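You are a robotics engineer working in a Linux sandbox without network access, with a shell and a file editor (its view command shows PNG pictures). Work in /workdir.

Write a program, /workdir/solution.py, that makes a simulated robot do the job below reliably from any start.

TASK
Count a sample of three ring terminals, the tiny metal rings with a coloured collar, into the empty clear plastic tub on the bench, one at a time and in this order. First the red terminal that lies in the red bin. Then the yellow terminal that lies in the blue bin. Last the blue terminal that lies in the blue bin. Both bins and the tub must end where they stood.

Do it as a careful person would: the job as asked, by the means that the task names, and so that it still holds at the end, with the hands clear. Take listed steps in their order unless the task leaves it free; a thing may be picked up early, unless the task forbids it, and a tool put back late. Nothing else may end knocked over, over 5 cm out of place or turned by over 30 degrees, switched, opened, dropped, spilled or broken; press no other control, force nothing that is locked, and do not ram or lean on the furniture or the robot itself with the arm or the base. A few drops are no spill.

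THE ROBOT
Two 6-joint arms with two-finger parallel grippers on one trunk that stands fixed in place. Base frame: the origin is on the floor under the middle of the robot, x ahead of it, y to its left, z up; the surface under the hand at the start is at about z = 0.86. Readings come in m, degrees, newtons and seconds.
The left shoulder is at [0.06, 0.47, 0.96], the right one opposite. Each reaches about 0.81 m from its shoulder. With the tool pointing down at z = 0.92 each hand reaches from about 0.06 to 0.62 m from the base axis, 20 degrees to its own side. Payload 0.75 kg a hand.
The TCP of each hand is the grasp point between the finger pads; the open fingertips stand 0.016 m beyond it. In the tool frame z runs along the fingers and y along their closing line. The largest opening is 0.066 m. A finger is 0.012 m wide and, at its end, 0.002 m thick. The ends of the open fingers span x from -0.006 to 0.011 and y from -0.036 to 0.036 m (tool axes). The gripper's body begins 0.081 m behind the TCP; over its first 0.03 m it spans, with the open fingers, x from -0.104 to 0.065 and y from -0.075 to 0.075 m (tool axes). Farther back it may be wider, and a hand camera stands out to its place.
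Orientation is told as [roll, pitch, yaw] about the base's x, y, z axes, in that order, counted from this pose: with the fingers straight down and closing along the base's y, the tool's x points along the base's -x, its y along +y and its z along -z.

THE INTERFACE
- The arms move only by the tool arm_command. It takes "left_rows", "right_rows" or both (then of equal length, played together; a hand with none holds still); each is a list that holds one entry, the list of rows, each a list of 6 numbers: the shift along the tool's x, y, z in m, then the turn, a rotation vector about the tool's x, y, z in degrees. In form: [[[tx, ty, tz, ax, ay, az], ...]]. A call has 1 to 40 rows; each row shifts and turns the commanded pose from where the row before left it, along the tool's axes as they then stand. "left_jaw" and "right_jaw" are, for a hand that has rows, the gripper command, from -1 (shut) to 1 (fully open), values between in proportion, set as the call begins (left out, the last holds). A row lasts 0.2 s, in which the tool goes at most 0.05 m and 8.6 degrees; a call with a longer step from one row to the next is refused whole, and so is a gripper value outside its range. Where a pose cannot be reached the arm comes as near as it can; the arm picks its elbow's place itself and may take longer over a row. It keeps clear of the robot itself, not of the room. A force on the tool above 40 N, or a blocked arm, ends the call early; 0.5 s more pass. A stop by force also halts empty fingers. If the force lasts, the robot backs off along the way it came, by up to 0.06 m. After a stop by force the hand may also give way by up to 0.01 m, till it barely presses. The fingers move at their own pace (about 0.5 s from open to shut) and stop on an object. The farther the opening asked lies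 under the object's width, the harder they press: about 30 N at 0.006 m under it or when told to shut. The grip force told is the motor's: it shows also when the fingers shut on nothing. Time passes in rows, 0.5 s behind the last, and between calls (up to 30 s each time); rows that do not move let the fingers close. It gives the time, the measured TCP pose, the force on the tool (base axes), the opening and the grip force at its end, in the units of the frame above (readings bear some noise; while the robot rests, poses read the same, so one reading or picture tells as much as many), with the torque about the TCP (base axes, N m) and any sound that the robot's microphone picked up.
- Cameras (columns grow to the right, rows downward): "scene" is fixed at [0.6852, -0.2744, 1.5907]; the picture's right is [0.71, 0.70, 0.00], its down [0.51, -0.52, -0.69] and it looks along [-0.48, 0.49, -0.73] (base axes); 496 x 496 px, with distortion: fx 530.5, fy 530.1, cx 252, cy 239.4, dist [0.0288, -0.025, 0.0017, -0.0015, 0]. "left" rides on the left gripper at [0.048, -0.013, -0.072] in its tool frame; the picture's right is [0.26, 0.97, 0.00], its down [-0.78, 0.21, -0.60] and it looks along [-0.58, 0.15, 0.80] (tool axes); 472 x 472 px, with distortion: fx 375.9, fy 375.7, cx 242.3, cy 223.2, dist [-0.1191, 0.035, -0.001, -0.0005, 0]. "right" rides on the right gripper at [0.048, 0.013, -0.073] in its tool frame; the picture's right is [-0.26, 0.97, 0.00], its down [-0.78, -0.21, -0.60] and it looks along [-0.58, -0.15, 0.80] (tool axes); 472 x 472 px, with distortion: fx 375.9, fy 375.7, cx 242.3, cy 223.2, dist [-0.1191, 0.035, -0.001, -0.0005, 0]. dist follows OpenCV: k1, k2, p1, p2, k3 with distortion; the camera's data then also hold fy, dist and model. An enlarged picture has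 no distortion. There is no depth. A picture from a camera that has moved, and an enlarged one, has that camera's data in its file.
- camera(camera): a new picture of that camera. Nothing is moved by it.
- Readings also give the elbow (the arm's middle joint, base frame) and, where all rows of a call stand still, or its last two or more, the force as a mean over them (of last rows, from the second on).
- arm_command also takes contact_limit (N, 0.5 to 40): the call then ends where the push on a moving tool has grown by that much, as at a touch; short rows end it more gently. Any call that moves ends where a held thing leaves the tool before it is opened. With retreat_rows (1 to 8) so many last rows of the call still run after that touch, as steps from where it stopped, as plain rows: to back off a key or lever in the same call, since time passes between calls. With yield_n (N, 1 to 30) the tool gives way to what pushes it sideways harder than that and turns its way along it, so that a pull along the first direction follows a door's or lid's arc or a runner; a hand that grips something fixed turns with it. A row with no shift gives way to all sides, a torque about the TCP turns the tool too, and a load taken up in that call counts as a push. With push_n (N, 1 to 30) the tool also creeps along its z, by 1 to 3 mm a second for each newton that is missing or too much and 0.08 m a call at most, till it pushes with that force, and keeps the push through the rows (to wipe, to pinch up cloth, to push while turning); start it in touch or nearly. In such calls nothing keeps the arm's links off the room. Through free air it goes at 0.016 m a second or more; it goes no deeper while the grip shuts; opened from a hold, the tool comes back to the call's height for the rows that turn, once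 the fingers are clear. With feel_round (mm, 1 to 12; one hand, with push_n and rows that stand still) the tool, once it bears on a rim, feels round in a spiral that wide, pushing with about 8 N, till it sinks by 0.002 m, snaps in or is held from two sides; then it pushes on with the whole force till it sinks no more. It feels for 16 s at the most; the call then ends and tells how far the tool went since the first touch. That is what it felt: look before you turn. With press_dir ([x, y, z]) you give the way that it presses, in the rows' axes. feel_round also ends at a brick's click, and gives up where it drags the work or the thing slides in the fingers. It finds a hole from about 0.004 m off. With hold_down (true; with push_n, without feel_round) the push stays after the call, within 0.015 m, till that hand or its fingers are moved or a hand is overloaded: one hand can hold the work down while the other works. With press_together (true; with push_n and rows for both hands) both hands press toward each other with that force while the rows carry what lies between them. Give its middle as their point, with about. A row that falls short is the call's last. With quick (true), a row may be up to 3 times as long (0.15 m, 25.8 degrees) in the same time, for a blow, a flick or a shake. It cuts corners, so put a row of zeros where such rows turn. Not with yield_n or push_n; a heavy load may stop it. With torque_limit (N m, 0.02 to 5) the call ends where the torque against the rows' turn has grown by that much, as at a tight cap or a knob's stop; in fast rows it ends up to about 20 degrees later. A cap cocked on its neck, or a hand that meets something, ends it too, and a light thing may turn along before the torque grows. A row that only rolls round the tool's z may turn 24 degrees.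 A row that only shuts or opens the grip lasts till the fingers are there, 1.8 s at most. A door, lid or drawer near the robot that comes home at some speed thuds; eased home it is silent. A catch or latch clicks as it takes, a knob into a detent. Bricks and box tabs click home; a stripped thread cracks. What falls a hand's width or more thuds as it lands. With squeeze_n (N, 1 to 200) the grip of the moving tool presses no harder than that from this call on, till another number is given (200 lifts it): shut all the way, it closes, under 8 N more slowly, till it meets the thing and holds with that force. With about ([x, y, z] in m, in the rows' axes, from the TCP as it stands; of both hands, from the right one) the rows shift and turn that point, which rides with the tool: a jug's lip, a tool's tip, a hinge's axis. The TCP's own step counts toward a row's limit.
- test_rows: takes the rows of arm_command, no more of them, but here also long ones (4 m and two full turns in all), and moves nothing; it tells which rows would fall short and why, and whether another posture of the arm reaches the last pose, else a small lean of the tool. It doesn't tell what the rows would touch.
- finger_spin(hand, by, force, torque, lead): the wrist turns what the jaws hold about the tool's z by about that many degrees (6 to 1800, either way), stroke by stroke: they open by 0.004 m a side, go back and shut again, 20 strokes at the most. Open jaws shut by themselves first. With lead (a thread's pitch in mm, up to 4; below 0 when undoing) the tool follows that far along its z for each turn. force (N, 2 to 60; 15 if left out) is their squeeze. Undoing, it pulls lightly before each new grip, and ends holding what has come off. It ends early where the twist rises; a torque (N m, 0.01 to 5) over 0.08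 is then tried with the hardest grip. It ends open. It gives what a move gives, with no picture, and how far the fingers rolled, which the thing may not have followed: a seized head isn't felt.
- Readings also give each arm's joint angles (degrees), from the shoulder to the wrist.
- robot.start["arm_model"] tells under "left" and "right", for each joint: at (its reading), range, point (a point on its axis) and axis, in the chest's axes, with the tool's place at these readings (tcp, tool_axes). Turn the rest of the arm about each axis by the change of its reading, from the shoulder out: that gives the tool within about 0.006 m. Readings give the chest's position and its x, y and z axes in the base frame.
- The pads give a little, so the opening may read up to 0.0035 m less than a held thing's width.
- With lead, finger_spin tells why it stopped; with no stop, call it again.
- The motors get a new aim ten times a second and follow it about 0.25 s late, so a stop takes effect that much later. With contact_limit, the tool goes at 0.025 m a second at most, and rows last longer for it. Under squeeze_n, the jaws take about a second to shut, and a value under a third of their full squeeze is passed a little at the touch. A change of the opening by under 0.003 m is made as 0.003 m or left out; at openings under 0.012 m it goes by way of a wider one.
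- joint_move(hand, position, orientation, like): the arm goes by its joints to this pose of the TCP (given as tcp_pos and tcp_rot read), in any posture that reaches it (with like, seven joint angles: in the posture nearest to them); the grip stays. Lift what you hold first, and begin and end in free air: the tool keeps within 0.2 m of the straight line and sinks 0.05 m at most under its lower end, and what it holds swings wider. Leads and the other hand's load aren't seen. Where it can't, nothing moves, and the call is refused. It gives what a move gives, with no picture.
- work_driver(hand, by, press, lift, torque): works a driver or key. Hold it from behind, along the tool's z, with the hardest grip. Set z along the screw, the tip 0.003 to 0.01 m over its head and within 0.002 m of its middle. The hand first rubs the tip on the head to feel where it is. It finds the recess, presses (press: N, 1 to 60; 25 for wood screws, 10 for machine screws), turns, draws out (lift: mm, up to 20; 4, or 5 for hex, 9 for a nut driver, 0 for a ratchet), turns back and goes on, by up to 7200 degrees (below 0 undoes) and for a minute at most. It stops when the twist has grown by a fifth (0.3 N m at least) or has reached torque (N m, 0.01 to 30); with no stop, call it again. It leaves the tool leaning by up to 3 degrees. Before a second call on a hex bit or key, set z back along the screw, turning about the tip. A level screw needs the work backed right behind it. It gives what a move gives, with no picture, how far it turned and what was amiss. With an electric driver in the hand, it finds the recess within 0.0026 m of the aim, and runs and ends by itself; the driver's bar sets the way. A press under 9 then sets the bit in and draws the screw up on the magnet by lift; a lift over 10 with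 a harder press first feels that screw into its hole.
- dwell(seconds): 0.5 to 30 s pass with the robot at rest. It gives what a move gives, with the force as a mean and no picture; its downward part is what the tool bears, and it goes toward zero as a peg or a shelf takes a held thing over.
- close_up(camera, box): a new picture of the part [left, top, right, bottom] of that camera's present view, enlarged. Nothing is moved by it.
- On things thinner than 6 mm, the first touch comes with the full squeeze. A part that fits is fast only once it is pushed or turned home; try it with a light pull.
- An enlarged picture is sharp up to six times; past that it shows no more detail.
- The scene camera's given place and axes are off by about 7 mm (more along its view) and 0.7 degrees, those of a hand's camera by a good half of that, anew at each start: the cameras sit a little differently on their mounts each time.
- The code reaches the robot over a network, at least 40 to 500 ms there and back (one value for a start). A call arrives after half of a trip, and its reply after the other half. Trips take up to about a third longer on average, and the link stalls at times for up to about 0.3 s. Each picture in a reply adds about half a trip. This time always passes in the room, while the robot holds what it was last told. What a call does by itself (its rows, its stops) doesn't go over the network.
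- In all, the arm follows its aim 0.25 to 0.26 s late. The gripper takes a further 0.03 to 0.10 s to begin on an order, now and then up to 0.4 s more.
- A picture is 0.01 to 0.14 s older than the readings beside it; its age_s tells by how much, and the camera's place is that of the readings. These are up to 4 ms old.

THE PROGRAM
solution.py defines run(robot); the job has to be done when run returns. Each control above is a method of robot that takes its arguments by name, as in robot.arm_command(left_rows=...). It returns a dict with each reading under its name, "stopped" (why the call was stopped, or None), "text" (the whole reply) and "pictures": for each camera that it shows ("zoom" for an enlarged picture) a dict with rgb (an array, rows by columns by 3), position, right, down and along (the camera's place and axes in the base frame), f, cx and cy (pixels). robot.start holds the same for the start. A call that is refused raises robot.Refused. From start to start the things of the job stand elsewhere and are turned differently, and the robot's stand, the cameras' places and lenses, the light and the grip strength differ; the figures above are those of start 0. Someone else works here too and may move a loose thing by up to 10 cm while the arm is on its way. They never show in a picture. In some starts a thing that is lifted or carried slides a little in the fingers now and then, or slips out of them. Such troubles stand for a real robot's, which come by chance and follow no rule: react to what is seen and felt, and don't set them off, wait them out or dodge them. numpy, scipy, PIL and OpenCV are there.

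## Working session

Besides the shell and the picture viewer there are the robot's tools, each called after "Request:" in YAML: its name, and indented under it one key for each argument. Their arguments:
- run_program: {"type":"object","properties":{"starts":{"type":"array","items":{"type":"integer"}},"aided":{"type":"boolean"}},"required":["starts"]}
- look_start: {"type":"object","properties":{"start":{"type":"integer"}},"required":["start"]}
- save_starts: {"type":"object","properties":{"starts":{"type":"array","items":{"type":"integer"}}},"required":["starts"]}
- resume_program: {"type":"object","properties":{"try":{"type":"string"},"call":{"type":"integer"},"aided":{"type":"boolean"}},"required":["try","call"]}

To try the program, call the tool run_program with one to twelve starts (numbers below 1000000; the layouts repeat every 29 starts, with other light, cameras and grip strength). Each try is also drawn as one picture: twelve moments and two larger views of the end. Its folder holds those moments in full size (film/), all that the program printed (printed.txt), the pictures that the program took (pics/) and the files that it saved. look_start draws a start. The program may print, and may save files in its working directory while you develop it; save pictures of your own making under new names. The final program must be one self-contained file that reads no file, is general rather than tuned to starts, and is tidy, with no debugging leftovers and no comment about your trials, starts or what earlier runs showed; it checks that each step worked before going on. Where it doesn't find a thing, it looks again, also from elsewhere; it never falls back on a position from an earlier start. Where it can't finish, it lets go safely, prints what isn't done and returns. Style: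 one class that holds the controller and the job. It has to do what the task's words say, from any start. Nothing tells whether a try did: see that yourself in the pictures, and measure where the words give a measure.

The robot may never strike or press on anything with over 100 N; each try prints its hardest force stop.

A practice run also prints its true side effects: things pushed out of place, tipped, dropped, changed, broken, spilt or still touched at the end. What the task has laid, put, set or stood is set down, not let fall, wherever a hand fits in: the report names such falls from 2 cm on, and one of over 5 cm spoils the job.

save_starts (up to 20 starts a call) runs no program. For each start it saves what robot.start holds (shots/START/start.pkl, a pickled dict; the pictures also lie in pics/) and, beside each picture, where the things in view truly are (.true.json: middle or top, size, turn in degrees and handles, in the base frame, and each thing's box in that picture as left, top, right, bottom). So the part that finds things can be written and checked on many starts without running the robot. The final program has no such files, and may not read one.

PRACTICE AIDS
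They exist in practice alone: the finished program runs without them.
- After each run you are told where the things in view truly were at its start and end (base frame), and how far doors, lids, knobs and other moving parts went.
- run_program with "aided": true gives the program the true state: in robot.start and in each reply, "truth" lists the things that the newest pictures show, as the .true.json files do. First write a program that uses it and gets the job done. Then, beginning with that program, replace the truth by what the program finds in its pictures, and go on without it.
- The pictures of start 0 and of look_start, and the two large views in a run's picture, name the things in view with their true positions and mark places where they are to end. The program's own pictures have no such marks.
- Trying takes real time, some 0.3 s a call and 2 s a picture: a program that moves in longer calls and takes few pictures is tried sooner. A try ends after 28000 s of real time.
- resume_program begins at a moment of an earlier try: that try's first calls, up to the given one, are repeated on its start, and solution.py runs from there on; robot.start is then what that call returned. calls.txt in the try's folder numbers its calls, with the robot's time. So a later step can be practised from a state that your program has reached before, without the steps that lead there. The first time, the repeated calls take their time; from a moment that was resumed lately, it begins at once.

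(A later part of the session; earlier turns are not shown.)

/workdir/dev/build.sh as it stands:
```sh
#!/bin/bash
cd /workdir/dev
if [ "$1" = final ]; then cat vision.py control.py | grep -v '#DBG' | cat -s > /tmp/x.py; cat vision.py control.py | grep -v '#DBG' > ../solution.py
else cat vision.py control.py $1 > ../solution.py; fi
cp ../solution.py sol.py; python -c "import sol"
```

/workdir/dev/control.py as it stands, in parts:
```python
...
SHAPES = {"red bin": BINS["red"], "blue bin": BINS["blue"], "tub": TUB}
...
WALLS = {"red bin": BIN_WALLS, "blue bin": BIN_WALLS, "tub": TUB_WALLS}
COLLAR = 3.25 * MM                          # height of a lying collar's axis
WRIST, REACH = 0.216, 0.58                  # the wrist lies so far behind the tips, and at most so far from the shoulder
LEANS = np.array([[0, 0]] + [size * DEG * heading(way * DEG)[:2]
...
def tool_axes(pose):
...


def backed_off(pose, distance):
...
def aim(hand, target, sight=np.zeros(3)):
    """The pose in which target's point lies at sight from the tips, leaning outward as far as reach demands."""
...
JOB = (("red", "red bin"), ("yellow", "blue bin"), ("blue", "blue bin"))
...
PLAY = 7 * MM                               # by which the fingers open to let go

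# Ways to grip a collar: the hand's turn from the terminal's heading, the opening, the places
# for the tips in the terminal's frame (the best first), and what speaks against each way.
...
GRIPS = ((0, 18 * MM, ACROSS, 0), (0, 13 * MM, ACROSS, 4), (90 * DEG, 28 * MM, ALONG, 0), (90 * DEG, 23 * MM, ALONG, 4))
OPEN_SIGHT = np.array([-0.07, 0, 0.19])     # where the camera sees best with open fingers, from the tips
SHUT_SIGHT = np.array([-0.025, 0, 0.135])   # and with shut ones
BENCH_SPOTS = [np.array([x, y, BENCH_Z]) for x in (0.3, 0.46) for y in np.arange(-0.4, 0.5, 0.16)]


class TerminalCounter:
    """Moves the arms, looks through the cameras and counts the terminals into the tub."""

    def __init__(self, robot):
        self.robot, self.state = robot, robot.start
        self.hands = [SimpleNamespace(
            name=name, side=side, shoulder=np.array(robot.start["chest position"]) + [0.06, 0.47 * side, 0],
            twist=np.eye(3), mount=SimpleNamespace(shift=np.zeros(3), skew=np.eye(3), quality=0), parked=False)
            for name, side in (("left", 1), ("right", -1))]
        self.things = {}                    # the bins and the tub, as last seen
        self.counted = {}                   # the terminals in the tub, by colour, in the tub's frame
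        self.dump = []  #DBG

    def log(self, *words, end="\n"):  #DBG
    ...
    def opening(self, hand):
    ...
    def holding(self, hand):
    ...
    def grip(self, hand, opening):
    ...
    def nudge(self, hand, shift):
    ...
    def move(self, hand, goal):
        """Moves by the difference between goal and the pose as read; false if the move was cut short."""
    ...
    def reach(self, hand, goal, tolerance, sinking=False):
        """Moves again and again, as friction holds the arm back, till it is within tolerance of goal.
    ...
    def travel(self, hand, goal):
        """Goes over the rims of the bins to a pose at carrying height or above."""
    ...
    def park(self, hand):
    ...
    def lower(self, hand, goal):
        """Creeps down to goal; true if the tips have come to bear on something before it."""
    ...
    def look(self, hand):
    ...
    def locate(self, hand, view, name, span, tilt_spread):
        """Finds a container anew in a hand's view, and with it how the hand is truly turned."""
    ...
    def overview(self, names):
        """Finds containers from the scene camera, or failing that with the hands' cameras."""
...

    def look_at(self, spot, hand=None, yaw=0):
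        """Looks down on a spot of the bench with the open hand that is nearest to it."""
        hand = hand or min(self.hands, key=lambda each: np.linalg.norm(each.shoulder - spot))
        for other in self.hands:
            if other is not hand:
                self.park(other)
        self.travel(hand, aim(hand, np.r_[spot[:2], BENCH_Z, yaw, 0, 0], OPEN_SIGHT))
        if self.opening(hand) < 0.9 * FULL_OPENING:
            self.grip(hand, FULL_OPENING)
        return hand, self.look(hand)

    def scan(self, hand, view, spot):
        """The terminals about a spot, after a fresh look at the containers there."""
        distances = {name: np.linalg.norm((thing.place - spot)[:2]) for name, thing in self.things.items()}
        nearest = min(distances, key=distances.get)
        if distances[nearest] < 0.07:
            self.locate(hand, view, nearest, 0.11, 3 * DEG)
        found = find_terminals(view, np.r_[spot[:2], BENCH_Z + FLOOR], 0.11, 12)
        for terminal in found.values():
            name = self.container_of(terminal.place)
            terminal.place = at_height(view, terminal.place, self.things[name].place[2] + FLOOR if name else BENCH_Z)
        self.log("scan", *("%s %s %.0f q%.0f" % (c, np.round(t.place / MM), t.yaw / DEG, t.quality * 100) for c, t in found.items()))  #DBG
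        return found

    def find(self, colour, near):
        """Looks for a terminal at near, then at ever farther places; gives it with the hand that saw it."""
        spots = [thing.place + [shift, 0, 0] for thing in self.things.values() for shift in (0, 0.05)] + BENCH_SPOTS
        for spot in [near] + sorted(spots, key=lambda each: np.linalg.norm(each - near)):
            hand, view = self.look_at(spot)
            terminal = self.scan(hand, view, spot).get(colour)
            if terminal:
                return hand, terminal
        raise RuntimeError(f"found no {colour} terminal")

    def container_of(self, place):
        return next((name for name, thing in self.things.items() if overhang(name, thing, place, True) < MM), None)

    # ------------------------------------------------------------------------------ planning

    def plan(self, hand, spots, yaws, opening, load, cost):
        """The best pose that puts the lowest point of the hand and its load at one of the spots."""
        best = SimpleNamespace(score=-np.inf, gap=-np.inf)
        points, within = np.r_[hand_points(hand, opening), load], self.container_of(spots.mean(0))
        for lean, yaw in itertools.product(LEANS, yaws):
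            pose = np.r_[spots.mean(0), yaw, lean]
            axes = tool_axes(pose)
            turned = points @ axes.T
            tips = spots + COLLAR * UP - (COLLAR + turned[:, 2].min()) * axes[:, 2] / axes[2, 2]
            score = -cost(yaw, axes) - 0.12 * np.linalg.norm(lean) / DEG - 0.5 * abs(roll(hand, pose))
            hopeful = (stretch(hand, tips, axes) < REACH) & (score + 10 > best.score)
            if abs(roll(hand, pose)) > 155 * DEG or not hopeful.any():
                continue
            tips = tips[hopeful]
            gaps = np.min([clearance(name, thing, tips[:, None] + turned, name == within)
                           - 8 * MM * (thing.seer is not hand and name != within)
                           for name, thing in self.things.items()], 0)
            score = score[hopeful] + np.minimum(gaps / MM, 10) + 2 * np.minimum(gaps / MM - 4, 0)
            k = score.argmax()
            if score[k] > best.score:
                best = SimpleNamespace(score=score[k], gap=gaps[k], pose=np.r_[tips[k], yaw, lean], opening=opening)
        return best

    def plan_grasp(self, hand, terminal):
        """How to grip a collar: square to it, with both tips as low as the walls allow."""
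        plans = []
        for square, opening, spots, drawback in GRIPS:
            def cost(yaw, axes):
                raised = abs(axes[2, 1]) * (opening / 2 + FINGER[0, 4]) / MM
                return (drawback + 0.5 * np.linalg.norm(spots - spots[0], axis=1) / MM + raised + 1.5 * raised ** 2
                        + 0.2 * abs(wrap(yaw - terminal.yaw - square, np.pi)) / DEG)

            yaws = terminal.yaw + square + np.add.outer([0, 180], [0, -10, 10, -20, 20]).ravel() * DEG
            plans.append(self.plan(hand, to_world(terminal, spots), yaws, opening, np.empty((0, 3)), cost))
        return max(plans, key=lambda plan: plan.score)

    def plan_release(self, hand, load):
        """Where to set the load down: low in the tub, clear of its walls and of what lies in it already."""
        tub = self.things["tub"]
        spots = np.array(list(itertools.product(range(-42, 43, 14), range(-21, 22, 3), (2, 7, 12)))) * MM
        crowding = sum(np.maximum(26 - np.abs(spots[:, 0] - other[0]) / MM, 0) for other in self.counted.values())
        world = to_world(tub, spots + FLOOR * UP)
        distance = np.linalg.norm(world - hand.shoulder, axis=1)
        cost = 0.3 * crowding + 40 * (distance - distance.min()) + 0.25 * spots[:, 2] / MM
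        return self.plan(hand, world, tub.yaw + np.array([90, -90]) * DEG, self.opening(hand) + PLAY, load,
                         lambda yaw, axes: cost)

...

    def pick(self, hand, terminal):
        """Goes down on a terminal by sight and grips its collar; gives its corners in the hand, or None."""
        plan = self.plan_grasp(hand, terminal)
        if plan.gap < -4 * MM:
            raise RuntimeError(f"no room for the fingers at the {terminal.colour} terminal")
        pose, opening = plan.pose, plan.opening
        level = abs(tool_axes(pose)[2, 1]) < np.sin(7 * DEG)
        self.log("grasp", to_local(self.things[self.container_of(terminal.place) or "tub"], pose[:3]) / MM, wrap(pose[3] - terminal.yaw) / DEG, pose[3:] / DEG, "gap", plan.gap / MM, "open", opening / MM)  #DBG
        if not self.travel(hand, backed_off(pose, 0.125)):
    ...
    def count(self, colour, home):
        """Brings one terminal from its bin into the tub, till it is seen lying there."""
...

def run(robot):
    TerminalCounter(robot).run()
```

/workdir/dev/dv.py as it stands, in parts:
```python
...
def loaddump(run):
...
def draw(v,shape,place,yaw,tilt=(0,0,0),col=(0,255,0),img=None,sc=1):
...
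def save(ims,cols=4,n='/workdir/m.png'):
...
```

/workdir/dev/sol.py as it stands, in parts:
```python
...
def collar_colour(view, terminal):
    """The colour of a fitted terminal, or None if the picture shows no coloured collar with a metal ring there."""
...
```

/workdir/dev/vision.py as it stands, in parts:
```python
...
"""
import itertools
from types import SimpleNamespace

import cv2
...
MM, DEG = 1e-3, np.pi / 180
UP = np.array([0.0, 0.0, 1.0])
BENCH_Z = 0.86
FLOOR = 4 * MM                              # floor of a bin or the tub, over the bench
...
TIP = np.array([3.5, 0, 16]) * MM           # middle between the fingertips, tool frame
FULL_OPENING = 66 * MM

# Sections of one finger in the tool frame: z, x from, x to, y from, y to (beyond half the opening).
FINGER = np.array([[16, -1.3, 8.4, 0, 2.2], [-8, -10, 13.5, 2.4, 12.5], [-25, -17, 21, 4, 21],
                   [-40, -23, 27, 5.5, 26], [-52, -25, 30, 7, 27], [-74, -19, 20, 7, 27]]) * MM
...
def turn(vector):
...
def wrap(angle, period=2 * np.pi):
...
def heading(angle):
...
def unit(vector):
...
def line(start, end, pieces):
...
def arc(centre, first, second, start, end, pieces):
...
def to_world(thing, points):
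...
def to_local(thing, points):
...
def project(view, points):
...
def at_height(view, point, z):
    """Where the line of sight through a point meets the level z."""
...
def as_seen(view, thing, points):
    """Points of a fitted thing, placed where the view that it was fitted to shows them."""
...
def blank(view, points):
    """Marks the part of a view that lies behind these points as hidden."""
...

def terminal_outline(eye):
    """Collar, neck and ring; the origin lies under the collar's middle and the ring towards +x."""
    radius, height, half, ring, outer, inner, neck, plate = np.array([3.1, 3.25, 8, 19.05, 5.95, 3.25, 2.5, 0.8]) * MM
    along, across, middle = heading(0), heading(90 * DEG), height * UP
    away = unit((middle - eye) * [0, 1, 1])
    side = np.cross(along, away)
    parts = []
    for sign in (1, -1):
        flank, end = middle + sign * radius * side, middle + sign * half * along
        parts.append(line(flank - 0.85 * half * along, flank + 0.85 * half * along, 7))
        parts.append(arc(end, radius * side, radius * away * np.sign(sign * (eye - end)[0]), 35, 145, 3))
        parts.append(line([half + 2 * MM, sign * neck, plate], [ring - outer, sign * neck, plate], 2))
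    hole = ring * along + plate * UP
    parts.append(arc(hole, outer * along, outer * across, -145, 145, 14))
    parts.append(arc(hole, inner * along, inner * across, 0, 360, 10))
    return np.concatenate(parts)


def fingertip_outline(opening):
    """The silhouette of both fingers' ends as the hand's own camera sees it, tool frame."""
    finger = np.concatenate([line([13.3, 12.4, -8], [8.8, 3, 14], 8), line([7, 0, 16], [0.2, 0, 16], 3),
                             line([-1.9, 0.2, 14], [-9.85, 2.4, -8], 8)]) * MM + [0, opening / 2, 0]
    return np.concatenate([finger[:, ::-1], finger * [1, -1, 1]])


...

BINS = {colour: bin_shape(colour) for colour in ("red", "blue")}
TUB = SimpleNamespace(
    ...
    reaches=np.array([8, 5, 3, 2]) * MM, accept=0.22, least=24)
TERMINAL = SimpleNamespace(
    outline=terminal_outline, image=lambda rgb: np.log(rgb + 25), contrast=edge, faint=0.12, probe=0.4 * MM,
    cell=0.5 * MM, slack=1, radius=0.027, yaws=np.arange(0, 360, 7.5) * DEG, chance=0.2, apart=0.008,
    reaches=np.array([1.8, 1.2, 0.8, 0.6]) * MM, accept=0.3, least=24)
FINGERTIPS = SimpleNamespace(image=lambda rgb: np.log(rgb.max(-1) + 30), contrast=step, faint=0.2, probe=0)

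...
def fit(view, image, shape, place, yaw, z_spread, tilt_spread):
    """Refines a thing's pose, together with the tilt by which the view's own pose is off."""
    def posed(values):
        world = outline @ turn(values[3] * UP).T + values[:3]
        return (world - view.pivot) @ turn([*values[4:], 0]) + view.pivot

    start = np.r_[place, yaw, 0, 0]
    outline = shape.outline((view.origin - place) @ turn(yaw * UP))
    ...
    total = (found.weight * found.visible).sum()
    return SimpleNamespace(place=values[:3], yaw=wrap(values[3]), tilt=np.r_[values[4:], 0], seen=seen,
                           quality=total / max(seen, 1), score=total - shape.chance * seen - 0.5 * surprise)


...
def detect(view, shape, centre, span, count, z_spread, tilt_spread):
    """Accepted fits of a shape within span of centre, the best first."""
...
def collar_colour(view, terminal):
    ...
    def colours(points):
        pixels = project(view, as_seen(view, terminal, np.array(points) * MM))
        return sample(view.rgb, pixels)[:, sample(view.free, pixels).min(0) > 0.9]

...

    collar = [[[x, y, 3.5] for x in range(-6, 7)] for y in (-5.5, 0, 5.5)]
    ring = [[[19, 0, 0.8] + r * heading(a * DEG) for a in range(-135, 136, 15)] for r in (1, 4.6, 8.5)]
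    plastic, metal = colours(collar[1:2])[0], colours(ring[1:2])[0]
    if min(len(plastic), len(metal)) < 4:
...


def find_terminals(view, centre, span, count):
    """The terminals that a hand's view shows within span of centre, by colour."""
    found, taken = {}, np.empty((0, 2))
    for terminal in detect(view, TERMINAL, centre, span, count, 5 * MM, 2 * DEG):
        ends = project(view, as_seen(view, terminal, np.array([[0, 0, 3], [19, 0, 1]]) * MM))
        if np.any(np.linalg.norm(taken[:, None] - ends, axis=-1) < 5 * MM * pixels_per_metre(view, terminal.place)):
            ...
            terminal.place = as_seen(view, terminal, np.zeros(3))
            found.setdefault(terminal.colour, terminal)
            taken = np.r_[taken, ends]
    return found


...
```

View /workdir/m.png

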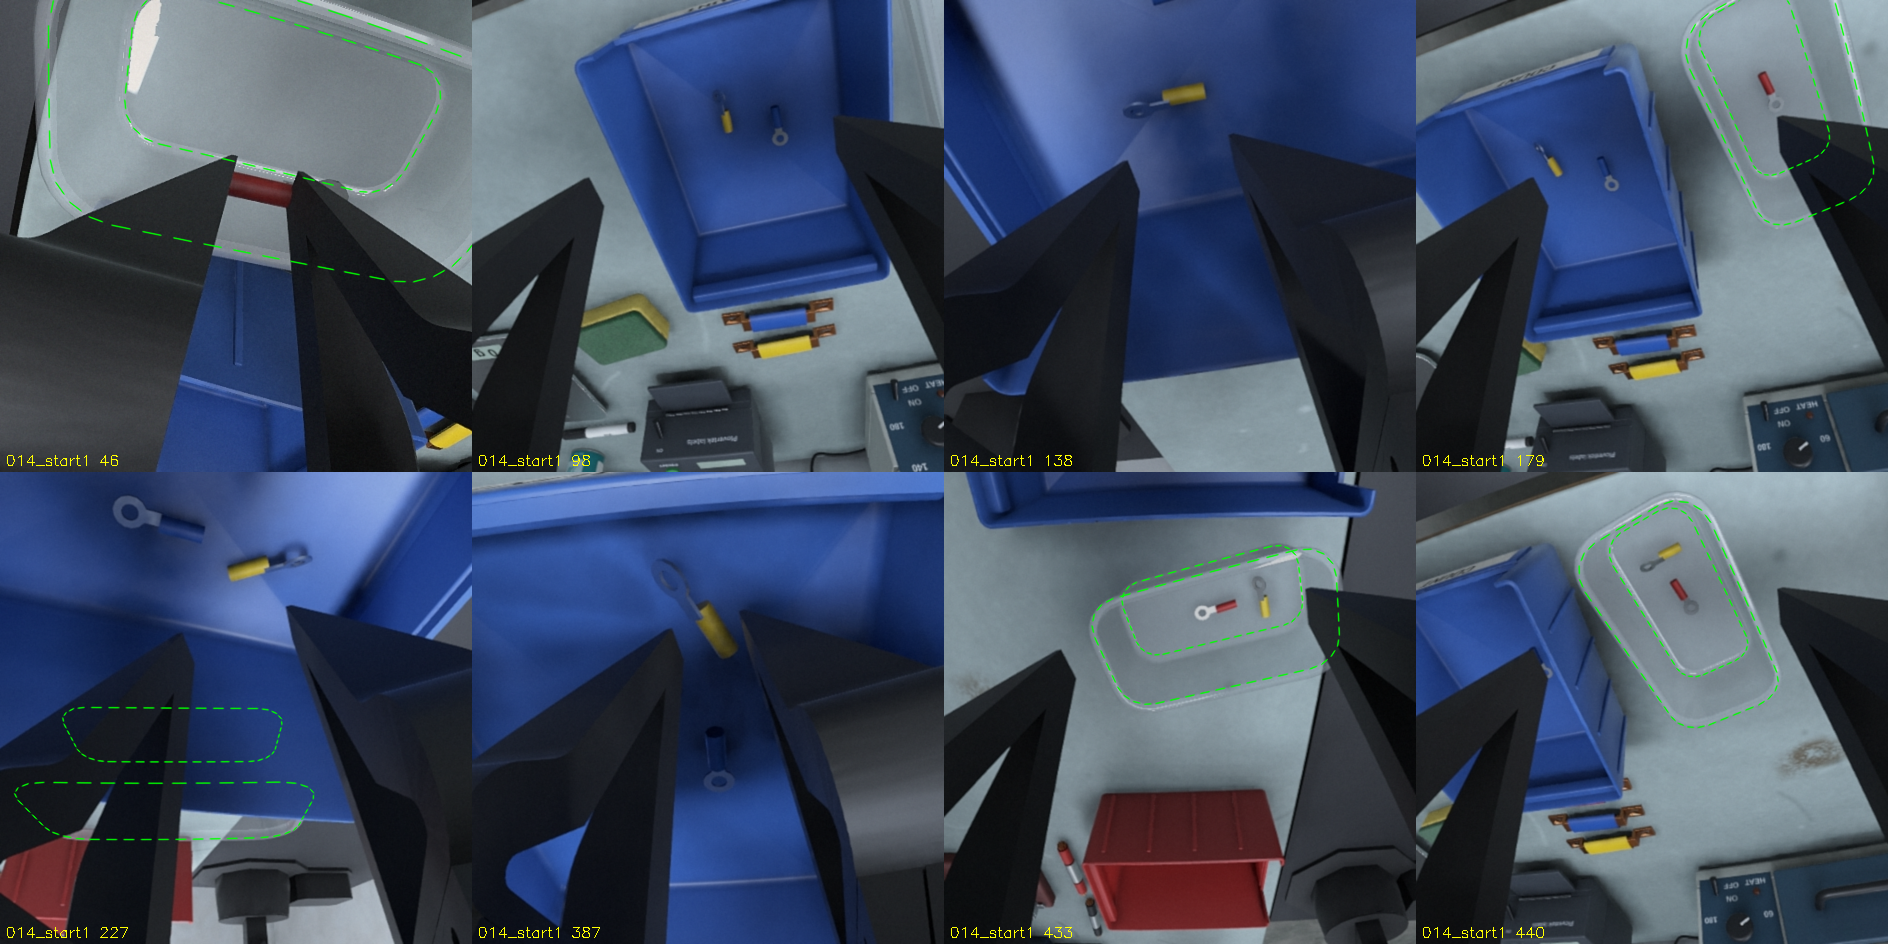

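```bash
cd /workdir/dev; python - <<'E'
s=open('vision.py').read()
def rep(a,b,n=1):
    global s
    assert s.count(a)==n,(a,s.count(a))
    s=s.replace(a,b)
a=s.index("def terminal_outline"); b=s.index("def fingertip_outline")
s=s[:a]+'''def terminal_outline(eye, rolled):
    """Collar, neck and ring; the origin lies under the collar's middle and the ring towards +x."""
    radius, half, ring, outer, inner, neck = np.array([3.1, 8, 19.05, 5.95, 3.25, 2.5]) * MM
    along, across, middle = heading(0), heading(90 * DEG), COLLAR * UP
    away = unit((middle - eye) * [0, 1, 1])
    side = np.cross(along, away)
    plastic, metal = [], [arc(ring * along, outer * along, outer * across, -145, 145, 14),
                          arc(ring * along, inner * along, inner * across, 0, 360, 10)]
    for sign in (1, -1):
        flank, end = middle + sign * radius * side, middle + sign * half * along
        plastic.append(line(flank - 0.85 * half * along, flank + 0.85 * half * along, 7))
        plastic.append(arc(end, radius * side, radius * away * np.sign(sign * (eye - end)[0]), 35, 145, 3))
        metal.append(line([half + 2 * MM, sign * neck, 0], [ring - outer, sign * neck, 0], 2))
    return np.concatenate([*plastic, on_plate(np.concatenate(metal), rolled)])


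def on_plate(points, rolled):
    """Points of a terminal's metal plate, when it is rolled so far about its collar."""
    return (points - 2.45 * MM * UP) @ turn([-rolled, 0, 0]) + COLLAR * UP


'''+s[b:]
rep('''FULL_OPENING = 66 * MM
''','''FULL_OPENING = 66 * MM
COLLAR = 3.25 * MM                          # height of a lying collar's axis
''')
a=s.index("TERMINAL = SimpleNamespace("); b=s.index("FINGERTIPS = ")
s=s[:a]+'''TERMINALS = [terminal_shape(rolled * DEG) for rolled in (0, 128, -128)]     # flat, or on its back and ring's edge
'''+s[b:]
rep('''BINS = {''','''def terminal_shape(rolled):
    return SimpleNamespace(
        outline=lambda eye: terminal_outline(eye, rolled), rolled=rolled, image=lambda rgb: np.log(rgb + 25),
        contrast=edge, faint=0.12, probe=0.4 * MM, cell=0.5 * MM, slack=1, radius=0.027,
        yaws=np.arange(0, 360, 7.5) * DEG, chance=0.2, apart=0.008, reaches=np.array([1.8, 1.2, 0.8, 0.6]) * MM,
        accept=0.3, least=24)


BINS = {''')
rep("    return SimpleNamespace(place=values[:3], yaw=wrap(values[3]), tilt=np.r_[values[4:], 0], seen=seen,\n",
    "    return SimpleNamespace(shape=shape, place=values[:3], yaw=wrap(values[3]), tilt=np.r_[values[4:], 0], seen=seen,\n")
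rep('''    ring = [[[19, 0, 0.8] + r * heading(a * DEG) for a in range(-135, 136, 15)] for r in (1, 4.6, 8.5)]
''','''    ring = [[[19, 0, 0] + r * heading(a * DEG) for a in range(-135, 136, 15)] for r in (1, 4.6, 8.5)]
    collar, ring = np.array(collar) * MM, on_plate(np.array(ring) * MM, terminal.shape.rolled)
''')
rep("as_seen(view, terminal, np.array(points) * MM))\n        return sample","as_seen(view, terminal, points))\n        return sample")
rep('''    """The terminals that a hand's view shows within span of centre, by colour."""
    found, taken = {}, np.empty((0, 2))
    for terminal in detect(view, TERMINAL, centre, span, count, 5 * MM, 2 * DEG):
''','''    """The terminals that a hand's view shows within span of centre, the clearest first."""
    found, taken = [], np.empty((0, 2))
    fits = [each for shape in TERMINALS for each in detect(view, shape, centre, span, count, 5 * MM, 2 * DEG)]
    for terminal in sorted(fits, key=lambda each: -each.score):
''')
rep("            found.setdefault(terminal.colour, terminal)\n","            found.append(terminal)\n")
open('vision.py','w').write(s)
s=open('control.py').read()
rep("COLLAR = 3.25 * MM                          # height of a lying collar's axis\n","")
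open('control.py','w').write(s)
E
./build.sh; cat > t_roll.py <<'E'
from dv import *
import time
L=loaddump('014_start1'); ims=[]
for t,c in((138,[303,-186,864]),(140,[303,-186,864]),(227,[280,-142,864]),(387,[252,-147,864]),(433,[250,-14,863]),(440,[250,-14,863])):
    d=min(L,key=lambda d:abs(d.t-t)); v=d.v; c=np.array(c)*MM; o=[]
    for r in (0,110,120,128,136,145,180,-145,-136,-128,-120,-110):
        sh=terminal_shape(r*DEG); sh.accept=0
        f=detect(v,sh,c,0.02,3,5*MM,2*DEG)
        if f: o.append((f[0].score,r,f[0]))
    print(t,[(r,round(s)) for s,r,f in o])
    s,r,f=max(o,key=lambda x:x[0])
    img=draw(v,f.shape,f.place,f.yaw,f.tilt,sc=4); p=(project(v,as_seen(v,f,np.array([0.008,0,0.003])))*4).astype(int)
    ims.append(cv2.getRectSubPix(img,(400,400),(float(p[0]),float(p[1]))))
save(ims,3)
E
python t_roll.py
```

```text
138 [(0, 8), (110, 14), (120, 11), (128, 13), (136, 16), (145, 16), (180, 11), (-145, 10), (-136, 10), (-128, 9), (-120, 10), (-110, 15)]
140 [(0, 12), (110, 20), (120, 18), (128, 16), (136, 16), (145, 17), (180, 9), (-145, 12), (-136, 11), (-128, 11), (-120, 12), (-110, 13)]
227 [(0, 11), (110, 12), (120, 10), (128, 10), (136, 6), (145, 6), (180, 8), (-145, 11), (-136, 10), (-128, 11), (-120, 11), (-110, 11)]
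387 [(0, 7), (110, 8), (120, 8), (128, 10), (136, 13), (145, 13), (180, 7), (-145, 8), (-136, 6), (-128, 5), (-120, 4), (-110, 12)]
433 [(0, 6), (110, 13), (120, 9), (128, 9), (136, 10), (145, 9), (180, 6), (-145, 5), (-136, 4), (-128, 4), (-120, 4), (-110, 7)]
440 [(0, 9), (110, 12), (120, 12), (128, 13), (136, 18), (145, 15), (180, 10), (-145, 9), (-136, 10), (-128, 9), (-120, 8), (-110, 14)]
```

View /workdir/m.png

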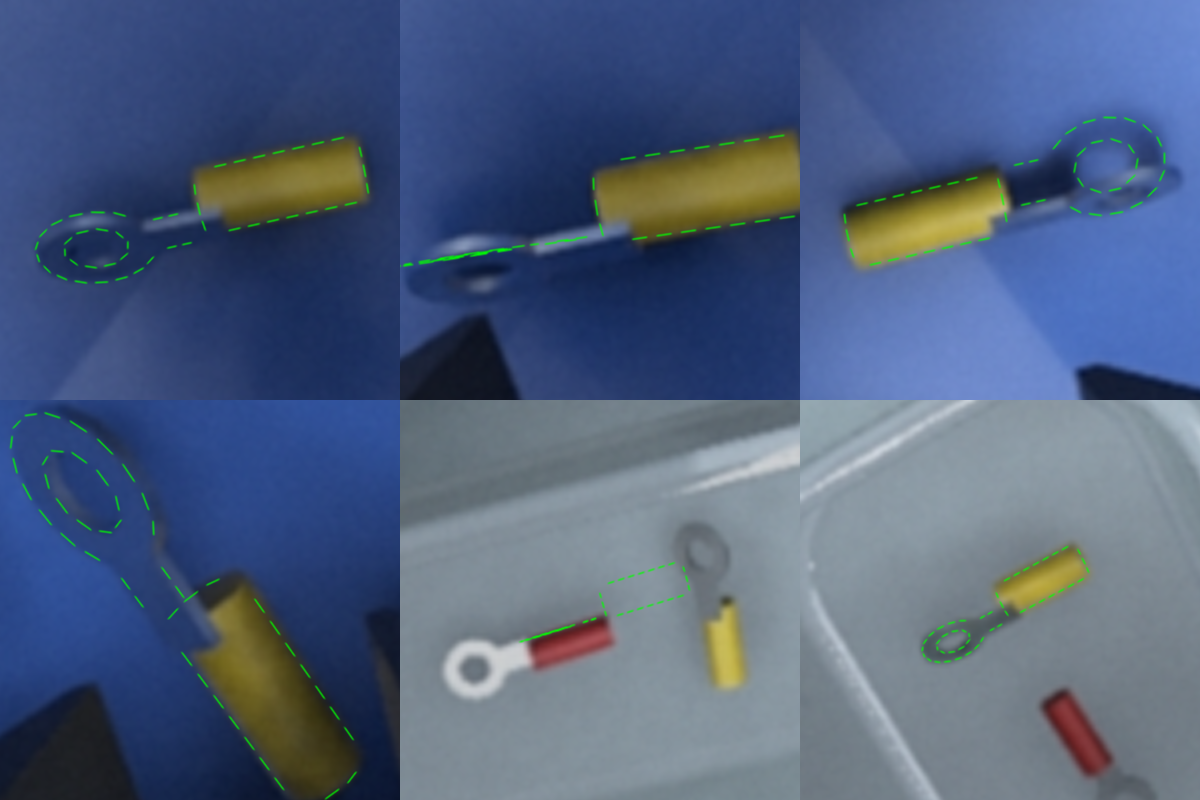

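```bash
cd /workdir/dev; python - <<'E'
s=open('vision.py').read()
def rep(a,b,n=1):
    global s
    assert s.count(a)==n,(a,s.count(a))
    s=s.replace(a,b)
rep("(0, 128, -128)]     #","(0, 138, -138)]     #")
rep('''    return np.concatenate([*plastic, on_plate(np.concatenate(metal), rolled)])
''','''    edge_on = abs(away @ turn([-rolled, 0, 0])[:, 2]) < 0.35
    return np.concatenate([*plastic, on_plate(np.concatenate(metal), rolled)[::3 if edge_on else 1]])
''')
open('vision.py','w').write(s)

s=open('control.py').read()
a=s.index("# Ways to grip"); b=s.index("OPEN_SIGHT =")
s=s[:a]+s[b:]
rep('''

class TerminalCounter:''','''
# Ways to grip a collar: the hand's turn from the terminal's heading, the collar's width that way, the opening,
# the places for the tips in the terminal's frame (the best first), and the cost of choosing it.
ACROSS = np.array([[2.5, 0, 0], [5, 0, 0], [0, 0, 0], [-3, 0, 0]]) * MM
ALONG = np.array([[0, 0, 0], [0, 2, 0], [0, -2, 0]]) * MM
Grip = namedtuple("Grip", "turn width opening spots cost")
GRIPS = (Grip(0, 6.2 * MM, 18 * MM, ACROSS, 0), Grip(0, 6.2 * MM, 13 * MM, ACROSS, 4),
         Grip(90 * DEG, 15.7 * MM, 27 * MM, ALONG, 4), Grip(90 * DEG, 15.7 * MM, 22 * MM, ALONG, 8))


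class TerminalCounter:''')
rep("for x in (0.3, 0.46) for y in np.arange(-0.4, 0.5, 0.16)]","for x in (0.26, 0.42) for y in np.arange(-0.36, 0.5, 0.14)]")
rep("quality=0), parked=False)\n","quality=0),\n            parked=False, source=None)\n")
rep('''        self.dump = []  #DBG
''','''        self.misses = []                    # poses at which a grasp came to nothing
        self.dump = []  #DBG
''')
a=s.index("    def look_at("); b=s.index("    def container_of(")
s=s[:a]+'''    def look_at(self, spot, hand=None, yaw=0):
        """Looks down on a spot of the bench with an open hand, by default the nearer one."""
        hand = hand or min(self.hands, key=lambda each: np.linalg.norm(each.shoulder - spot))
        for other in self.hands:
            if other is not hand:
                self.park(other)
        self.travel(hand, aim(hand, np.r_[spot[:2], BENCH_Z, yaw, 0, 0], OPEN_SIGHT))
        if self.opening(hand) < 0.9 * FULL_OPENING:
            self.grip(hand, FULL_OPENING)
        return hand, self.look(hand)

    def scan(self, hand, view, spot):
        """The terminals about a spot. A container on the spot is located anew, and bins beside it are masked."""
        for name, thing in self.things.items():
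            if np.linalg.norm((thing.place - spot)[:2]) < 0.06:
                self.locate(hand, view, name, 0.11, 3 * DEG)
            elif name != "tub":
                blank(view, to_world(thing, BIN_CORNERS))
        found = find_terminals(view, np.r_[spot[:2], BENCH_Z + FLOOR], 0.11, 10)
        for terminal in found:
            name = self.container_of(terminal.place)
            terminal.place = at_height(view, terminal.place, self.things[name].place[2] + FLOOR if name else BENCH_Z)
        self.log("scan", hand.name[0], spot[:2] / MM, *("%s %s %.0f r%.0f q%.0f" % (t.colour, np.round(t.place / MM), t.yaw / DEG, t.shape.rolled / DEG, t.quality * 100) for t in found))  #DBG
        return found

    def find(self, colour, near, hand=None, yaw=0):
        """Looks for a terminal at near, then ever farther off and from other sides; gives it with the hand that saw it."""
        spots = [thing.place + [shift, 0, 0] for thing in self.things.values() for shift in (0, 0.05)] + BENCH_SPOTS
        spots.sort(key=lambda spot: np.linalg.norm(spot - near) - 0.1 * (self.container_of(spot) is not None))
        looks = [(near, hand, yaw)] + [(spot, None, side * DEG) for side in (0, 60) for spot in spots]
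        for spot, hand, yaw in looks:
            hand, view = self.look_at(spot, hand, yaw)
            for terminal in self.scan(hand, view, spot):
                if terminal.colour == colour and len(self.tried(terminal)) < 4:
                    return hand, terminal
        raise RuntimeError(f"found no {colour} terminal that can be taken")

    def tried(self, terminal):
        """The hand's yaws in the grasps that have failed at this place."""
        return [pose[3] for pose in self.misses if np.linalg.norm((pose[:3] - terminal.place)[:2]) < 12 * MM]

'''+s[b:]
rep('''        best = SimpleNamespace(score=-np.inf, gap=-np.inf)
''','''        best = SimpleNamespace(score=-np.inf, gap=-np.inf, pose=np.r_[spots[0], yaws[0], 0, 0])
''')
rep("pose=np.r_[tips[k], yaw, lean], opening=opening)","pose=np.r_[tips[k], yaw, lean])")
a=s.index("    def plan_grasp("); b=s.index("    def plan_release(")
s=s[:a]+'''    def plan_grasp(self, hand, terminal):
        """How to grip a collar: square to it, with both tips as low as the walls allow, and not as failed before."""
        def plan_with(grip):
            def cost(yaw, axes):
                raised = abs(axes[2, 1]) * (grip.opening / 2 + FINGER[0, 4]) / MM
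                return (grip.cost + 0.5 * np.linalg.norm(grip.spots - grip.spots[0], axis=1) / MM
                        + raised + 1.5 * raised ** 2 + 0.2 * abs(wrap(yaw - terminal.yaw - grip.turn, np.pi)) / DEG
                        + 5 * sum(abs(wrap(yaw - other)) < 45 * DEG for other in tried))

            yaws = terminal.yaw + grip.turn + np.add.outer([0, 180], [0, -10, 10, -20, 20]).ravel() * DEG
            plan = self.plan(hand, to_world(terminal, grip.spots), yaws, grip.opening, np.empty((0, 3)), cost)
            return SimpleNamespace(grip=grip, **vars(plan))

        tried = self.tried(terminal)
        usable = [grip for grip in GRIPS if not (grip.turn and terminal.shape.rolled)]
        return max(map(plan_with, usable), key=lambda plan: plan.score)

'''+s[b:]
a=s.index("    def pick("); b=s.index("def run(robot)")
s=s[:a]+'''    def pick(self, hand, terminal, plan):
        """Goes down on a terminal by sight and grips its collar; gives its corners in the hand, or None."""
        pose = plan.pose
        self.log("grasp", to_local(self.things[self.container_of(terminal.place) or "tub"], pose[:3]) / MM, wrap(pose[3] - terminal.yaw) / DEG, pose[3:] / DEG, "gap", plan.gap / MM, "open", plan.grip.opening / MM, "score", plan.score)  #DBG
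        if plan.gap < -4 * MM or not self.travel(hand, backed_off(pose, 0.125)):
            return None
        self.grip(hand, plan.grip.opening)
        for distance in np.array([110, 55, 20]) * MM:
            if not self.reach(hand, backed_off(pose, distance), 1.5 * MM + 0.08 * distance, sinking=True):
                return None
            view = self.look(hand)
            seen = next((each for each in find_terminals(view, terminal.place, 6 * MM + 0.15 * distance, 3)
                         if each.colour == terminal.colour and abs(wrap(each.yaw - terminal.yaw, np.pi)) < 20 * DEG), None)
            if not seen:
                self.log("lost sight at", distance / MM)  #DBG
                return None
            if distance > 0.05:
                seen.place = at_height(view, seen.place, terminal.place[2])
            self.log("  h", (self.pose(hand)[2] - pose[2]) / MM, "shift", (seen.place - terminal.place) / MM, wrap(seen.yaw - terminal.yaw) / DEG, "r", seen.shape.rolled / DEG, "q", round(seen.quality * 100), seen.seen)  #DBG
            pose, terminal = pose + np.r_[seen.place - terminal.place, wrap(seen.yaw - terminal.yaw, np.pi), 0, 0], seen
        self.move(hand, backed_off(pose, 6 * MM))
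        # Level tips are eased off the floor, or they would drag the bin; a low tip keeps pressing, so the hand sinks.
        if self.lower(hand, pose[:3] - 6 * MM * UP) and abs(tool_axes(pose)[2, 1]) < np.sin(7 * DEG):
            self.nudge(hand, 8 * MM * UP)
        self.log("  at", (self.pose(hand) - pose)[:3] / MM, wrap(self.pose(hand) - pose)[3:] / DEG, end="")  #DBG
        self.grip(hand, 0)
        self.log("  grip", self.opening(hand) / MM)  #DBG
        if not self.holding(hand) or abs(self.opening(hand) - plan.grip.width) > 1.5 * MM:
            self.grip(hand, plan.grip.opening)
            return None
        hand.source = self.pose(hand)
        return (to_world(terminal, TERMINAL_CORNERS) - pose[:3]) @ tool_axes(hand.source)

    def set_down(self, hand, pose):
        """Lowers what the hand holds to a pose and lets go; false if the way down was cut short."""
        if not all(self.reach(hand, backed_off(pose, distance), 3 * MM, sinking=True) for distance in (0.045, 0.012)):
            return False
        if self.lower(hand, pose[:3]):
            self.nudge(hand, 8 * MM * UP)
        self.log("  at", (self.pose(hand) - pose)[:3] / MM, wrap(self.pose(hand) - pose)[3:] / DEG)  #DBG
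        self.grip(hand, self.opening(hand) + PLAY)
        return True

    def put(self, hand, load):
        """Carries what the hand holds into the tub and sets it down; false if it is lost on the way."""
        for _ in range(4):
            yaw = self.plan_release(hand, load).pose[3]
            if self.holding(hand):
                self.travel(hand, aim(hand, np.r_[self.things["tub"].place, yaw, 0, 0], SHUT_SIGHT))
            if not self.holding(hand):
                return False
            if not self.locate(hand, self.look(hand), "tub", 0.11, 3 * DEG):
                self.overview(["tub"])
                continue
            plan, before = self.plan_release(hand, load), self.things["tub"].place
            self.log("release", to_local(self.things["tub"], plan.pose[:3]) / MM, plan.pose[3:] / DEG, "gap", plan.gap / MM)  #DBG
            if (plan.gap > -4 * MM and self.travel(hand, backed_off(plan.pose, 0.125))
                    and self.reach(hand, backed_off(plan.pose, 0.085), 6 * MM, sinking=True)
                    and self.locate(hand, self.look(hand), "tub", 0.012, 1.5 * DEG)
                    and self.set_down(hand, plan.pose + np.r_[self.things["tub"].place - before, 0, 0, 0])):
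                return True
        raise RuntimeError("found no way into the tub")

    def prepare_stray(self, terminal):
        """For a terminal on the bench: the hand that gets at it best, after it has seen the containers nearby."""
        hand = max(self.hands, key=lambda each: self.plan_grasp(each, terminal).score)
        for thing in list(self.things.values()):
            if thing.seer is not hand and np.linalg.norm(thing.place - terminal.place) < 0.2:
                self.scan(*self.look_at(thing.place, hand), thing.place)
        return hand

    def count(self, colour, home):
        """Brings one terminal from its bin into the tub, till it is seen lying there."""
        near, hand, yaw = self.things[home].place, None, 0
        for _ in range(12):
            hand, terminal = self.find(colour, near, hand, yaw)
            if not self.container_of(terminal.place):
                hand, terminal = self.find(colour, terminal.place, self.prepare_stray(terminal))
            within = self.container_of(terminal.place)
            if within == "tub":
                self.counted[colour] = to_local(self.things["tub"], terminal.place)
                return
            plan = self.plan_grasp(hand, terminal)
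            load = self.pick(hand, terminal, plan)
            if load is None:
                self.misses.append(plan.pose)
                near, yaw = self.things[within].place if within else terminal.place, 0
            elif self.put(hand, load):
                near, yaw = self.things["tub"].place, self.pose(hand)[3]
            else:
                near, yaw = np.r_[self.pose(hand)[:2], BENCH_Z], 0
        raise RuntimeError(f"could not bring the {colour} terminal into the tub")

    def run(self):
        try:
            self.overview(SHAPES)
            for colour, home in JOB:
                self.count(colour, home)
        except (RuntimeError, self.robot.Refused) as trouble:
            left = ", ".join(colour for colour, _ in JOB if colour not in self.counted)
            print(f"Not done: {trouble}. Terminals not in the tub: {left}.")
        else:
            print("The red, the yellow and the blue terminal are in the tub.")
        for hand in self.hands:
            if self.holding(hand) and self.travel(hand, backed_off(hand.source, 0.125)):
                self.set_down(hand, hand.source)
            self.park(hand)
        import pickle; pickle.dump(self.dump, open("dump.pkl", "wb"))  #DBG


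'''+s[b:]
rep('''WRIST, REACH''','''BIN_CORNERS = np.array(list(itertools.product((-94, 94), (-74, 74), (0, 90)))) * MM
TERMINAL_CORNERS = np.array([[-8, -3, 0], [-8, 3, 0], [23, -5, 0], [23, 5, 0]]) * MM
WRIST, REACH''')
open('control.py','w').write(s)
s=open('vision.py').read()
rep("import itertools\n","import itertools\nfrom collections import namedtuple\n")
open('vision.py','w').write(s)
E
./build.sh; cat > t_roll.py <<'E'
from dv import *
import time,sys
L=loaddump(sys.argv[1])
for d in L:
    v=d.v; tip=d.pose[:3]; ax=tool_axes(d.pose); h=tip[2]-0.864
    if h>0.14: c=tip+ax@OPEN_SIGHT; sp=0.11; n=10
    else: c=tip+ax[:,2]*h/-ax[2,2]; sp=0.006+0.15*h; n=3
    c[2]=0.864; t0=time.time()
    print('%.0f h%.0f'%(d.t,h*1e3),*("%s %s %.0f r%.0f q%.0f" % (t.colour, np.round(t.place / MM), t.yaw / DEG, t.shape.rolled / DEG, t.quality * 100) for t in find_terminals(v,c,sp,n)),'%.1fs'%(time.time()-t0))
E
python t_roll.py 014_start1 | sed -n 12,75p
```

```text
78 h27 yellow [ 312. -190.  863.] -1 r0 q73 0.5s
79 h13 yellow [ 312. -189.  862.] -1 r0 q68 yellow [ 320. -189.  860.] -179 r-138 q35 0.5s
98 h182 blue [ 309. -149.  866.] -1 r0 q52 yellow [ 304. -185.  863.] -180 r138 q40 3.0s
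110 h112 yellow [ 304. -185.  866.] 179 r138 q52 0.7s
111 h60 yellow [ 304. -185.  865.] 179 r138 q53 0.5s
113 h29 yellow [ 305. -185.  864.] 176 r138 q55 0.5s
114 h13 yellow [ 305. -185.  864.] -4 r0 q44 0.4s
125 h188 blue [ 308. -152.  863.] 1 r0 q57 yellow [ 302. -187.  863.] 179 r138 q38 2.9s
136 h112 yellow [ 305. -185.  866.] 178 r138 q48 yellow [ 312. -186.  860.] 175 r0 q30 0.7s
138 h61 yellow [ 305. -185.  865.] 179 r138 q55 0.5s
140 h27 yellow [ 305. -185.  864.] 176 r138 q55 0.5s
141 h14 yellow [ 305. -185.  863.] 176 r0 q49 yellow [ 313. -186.  863.] 175 r138 q37 0.5s
172 h187 red [276. -17. 860.] 17 r0 q56 2.9s
175 h187 red [280. -13. 862.] 18 r0 q56 2.9s
179 h186 blue [ 311. -147.  868.] 1 r0 q57 red [279. -13. 864.] 18 r0 q51 yellow [ 300. -186.  868.] -173 r138 q49 3.2s
189 h118 yellow [ 301. -187.  863.] -170 r138 q54 yellow [ 308. -187.  859.] -174 r0 q30 0.7s
190 h65 yellow [ 300. -188.  863.] -171 r138 q57 0.5s
192 h28 yellow [ 299. -188.  864.] -173 r138 q58 yellow [ 306. -187.  864.] -173 r0 q34 0.5s
193 h15 yellow [ 299. -189.  864.] -172 r0 q47 yellow [ 291. -191.  860.] 5 r-138 q36 0.5s
214 h178 yellow [ 281. -141.  866.] -147 r-138 q58 blue [ 308. -149.  868.] 1 r0 q53 2.9s
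225 h114 yellow [ 281. -142.  864.] -148 r-138 q43 0.6s
227 h62 yellow [ 280. -139.  859.] -149 r0 q46 0.5s
229 h28 yellow [ 280. -140.  861.] -149 r0 q52 0.5s
230 h11 yellow [ 280. -140.  861.] -146 r0 q48 0.4s
256 h187 red [276. -17. 861.] 17 r0 q58 yellow [ 268. -141.  868.] -151 r138 q50 2.9s
269 h115 yellow [ 275. -138.  863.] -142 r138 q51 0.6s
271 h61 yellow [ 276. -141.  866.] -147 r0 q38 0.5s
272 h29 yellow [ 275. -141.  864.] -144 r138 q53 0.5s
273 h16 yellow [ 274. -141.  865.] -147 r0 q54 yellow [ 280. -138.  865.] -149 r138 q30 0.4s
300 h188 red [279. -13. 863.] 18 r0 q58 yellow [ 266. -141.  863.] -160 r138 q51 2.9s
313 h106 yellow [ 267. -142.  867.] -155 r0 q48 0.6s
315 h59 yellow [ 266. -143.  866.] -156 r0 q43 0.5s
317 h27 yellow [ 265. -143.  865.] -155 r0 q47 0.5s
318 h16 yellow [ 265. -143.  865.] -156 r0 q52 0.5s
342 h187 red [279. -13. 863.] 18 r0 q57 blue [ 303. -143.  868.] 0 r0 q55 yellow [ 261. -144.  859.] -152 r138 q45 2.8s
356 h112 yellow [ 260. -139.  861.] -149 r138 q52 0.6s
358 h59 yellow [ 259. -141.  862.] -148 r138 q60 0.5s
359 h27 yellow [ 258. -141.  863.] -148 r138 q66 blue [ 245. -149.  857.] 26 r138 q44 0.5s
360 h17 yellow [ 253. -132.  854.] -151 r-138 q70 0.5s
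373 h188 blue [ 303. -145.  867.] 2 r0 q59 yellow [ 258. -142.  867.] -152 r138 q43 2.9s
383 h114 yellow [ 255. -145.  866.] -152 r138 q44 0.6s
384 h60 yellow [ 256. -145.  865.] -152 r138 q45 0.5s
386 h29 yellow [ 257. -145.  864.] -151 r138 q47 0.5s
387 h11 yellow [ 257. -145.  863.] -152 r138 q48 0.4s
405 h135 red [276. -16. 860.] 16 r0 q74 0.7s
408 h80 0.6s
433 h184 red [277.  -9. 860.] 17 r-138 q71 blue [187. -83. 862.] -55 r0 q33 2.9s
440 h187 yellow [247. -11. 861.] -77 r138 q58 red [276. -12. 861.] 18 r0 q51 2.7s
443 h179 blue [ 303. -145.  868.] -1 r0 q56 2.9s
454 h115 blue [ 302. -149.  866.] -1 r0 q69 0.6s
455 h60 blue [ 303. -148.  864.] -1 r0 q61 0.5s
457 h27 blue [ 303. -148.  864.] -1 r0 q58 0.5s
458 h15 blue [ 303. -148.  864.] -1 r0 q55 0.4s
473 h131 red [277. -16. 860.] 17 r0 q74 0.6s
476 h90 0.6s
508 h193 blue [315.  -2. 863.] 13 r0 q73 red [273. -11. 860.] 17 r-138 q72 2.9s
```

```bash
cd /workdir/dev; cat > t_dbg.py <<'E'
from dv import *
L=loaddump(sys.argv[1]); d=min(L,key=lambda d:abs(d.t-float(sys.argv[2]))); v=d.v
c=np.array(eval(sys.argv[3]))*MM; sp=float(sys.argv[4]); ims=[]
for sh in TERMINALS:
    sh.accept=0
    for f in detect(v,sh,c,sp,10,5*MM,2*DEG)[:int(sys.argv[5])]:
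        print(round(sh.rolled/DEG),f.place/MM,round(f.yaw/DEG),'s%.1f q%.2f n%d'%(f.score,f.quality,f.seen),collar_colour(v,f))
        img=draw(v,f.shape,f.place,f.yaw,f.tilt,sc=2); p=(project(v,as_seen(v,f,np.array([0.008,0,0.003])))*2).astype(int)
        ims.append(cv2.getRectSubPix(img,(260,260),(float(p[0]),float(p[1]))))
save(ims,int(sys.argv[5]))
E
python t_dbg.py 014_start1 433 '[287,-11,864]' 0.11 6; python t_dbg.py 014_start1 360 '[258,-141,863]' 0.009 3
```

```text
0 [275.9 -15.5 862.2] 18 s24.0 q0.71 n48 red
0 [204.9 -83.3 864.1] 178 s6.2 q0.33 n48 None
0 [181.5 -79.2 860.1] -55 s5.0 q0.33 n43 blue
0 [210.6 -99.  861.4] -176 s4.4 q0.33 n36 None
0 [294.   -6.7 864.7] -163 s4.4 q0.29 n48 None
0 [192.9 -55.8 866.1] -82 s2.7 q0.26 n48 None
138 [281.3 -11.2 859.9] 11 s14.4 q0.51 n48 red
138 [188.2  68.  863.9] 91 s13.3 q0.48 n48 None
138 [185.6  65.7 861.3] 88 s9.9 q0.42 n48 None
138 [192.   95.4 864.2] 89 s9.1 q0.39 n48 None
138 [197.1 -62.7 867. ] 90 s8.5 q0.38 n48 None
138 [195.3  83.5 863.7] 90 s8.4 q0.38 n48 None
-138 [273.5  -6.8 861. ] 17 s24.1 q0.71 n48 red
-138 [191.1  73.6 863.8] -87 s13.4 q0.48 n48 None
-138 [192.9 -35.7 865.2] -87 s10.0 q0.42 n45 None
-138 [192.3  83.  864.4] -87 s9.9 q0.41 n48 None
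-138 [195.7  92.8 864.7] -88 s9.7 q0.41 n48 None
-138 [194.  -42.4 864.2] -88 s9.7 q0.40 n48 None
0 [ 257.3 -136.3  859.3] -141 s10.2 q0.55 n34 yellow
0 [ 248.5 -148.7  861.8] 53 s3.1 q0.27 n43 None
0 [ 264.8 -135.7  861.4] -167 s2.6 q0.27 n47 None
138 [ 253.9 -132.6  854.7] -149 s9.2 q0.65 n24 None
138 [ 266.6 -134.9  861.7] -150 s2.1 q0.28 n28 None
138 [ 259.6 -141.9  856.3] -163 s0.2 q0.24 n25 None
-138 [ 253.3 -132.   853.4] -151 s12.9 q0.70 n30 yellow
-138 [ 261.5 -145.8  860. ] -141 s9.3 q0.40 n48 None
-138 [ 266.2 -136.7  863.8] -126 s2.4 q0.25 n46 None
```

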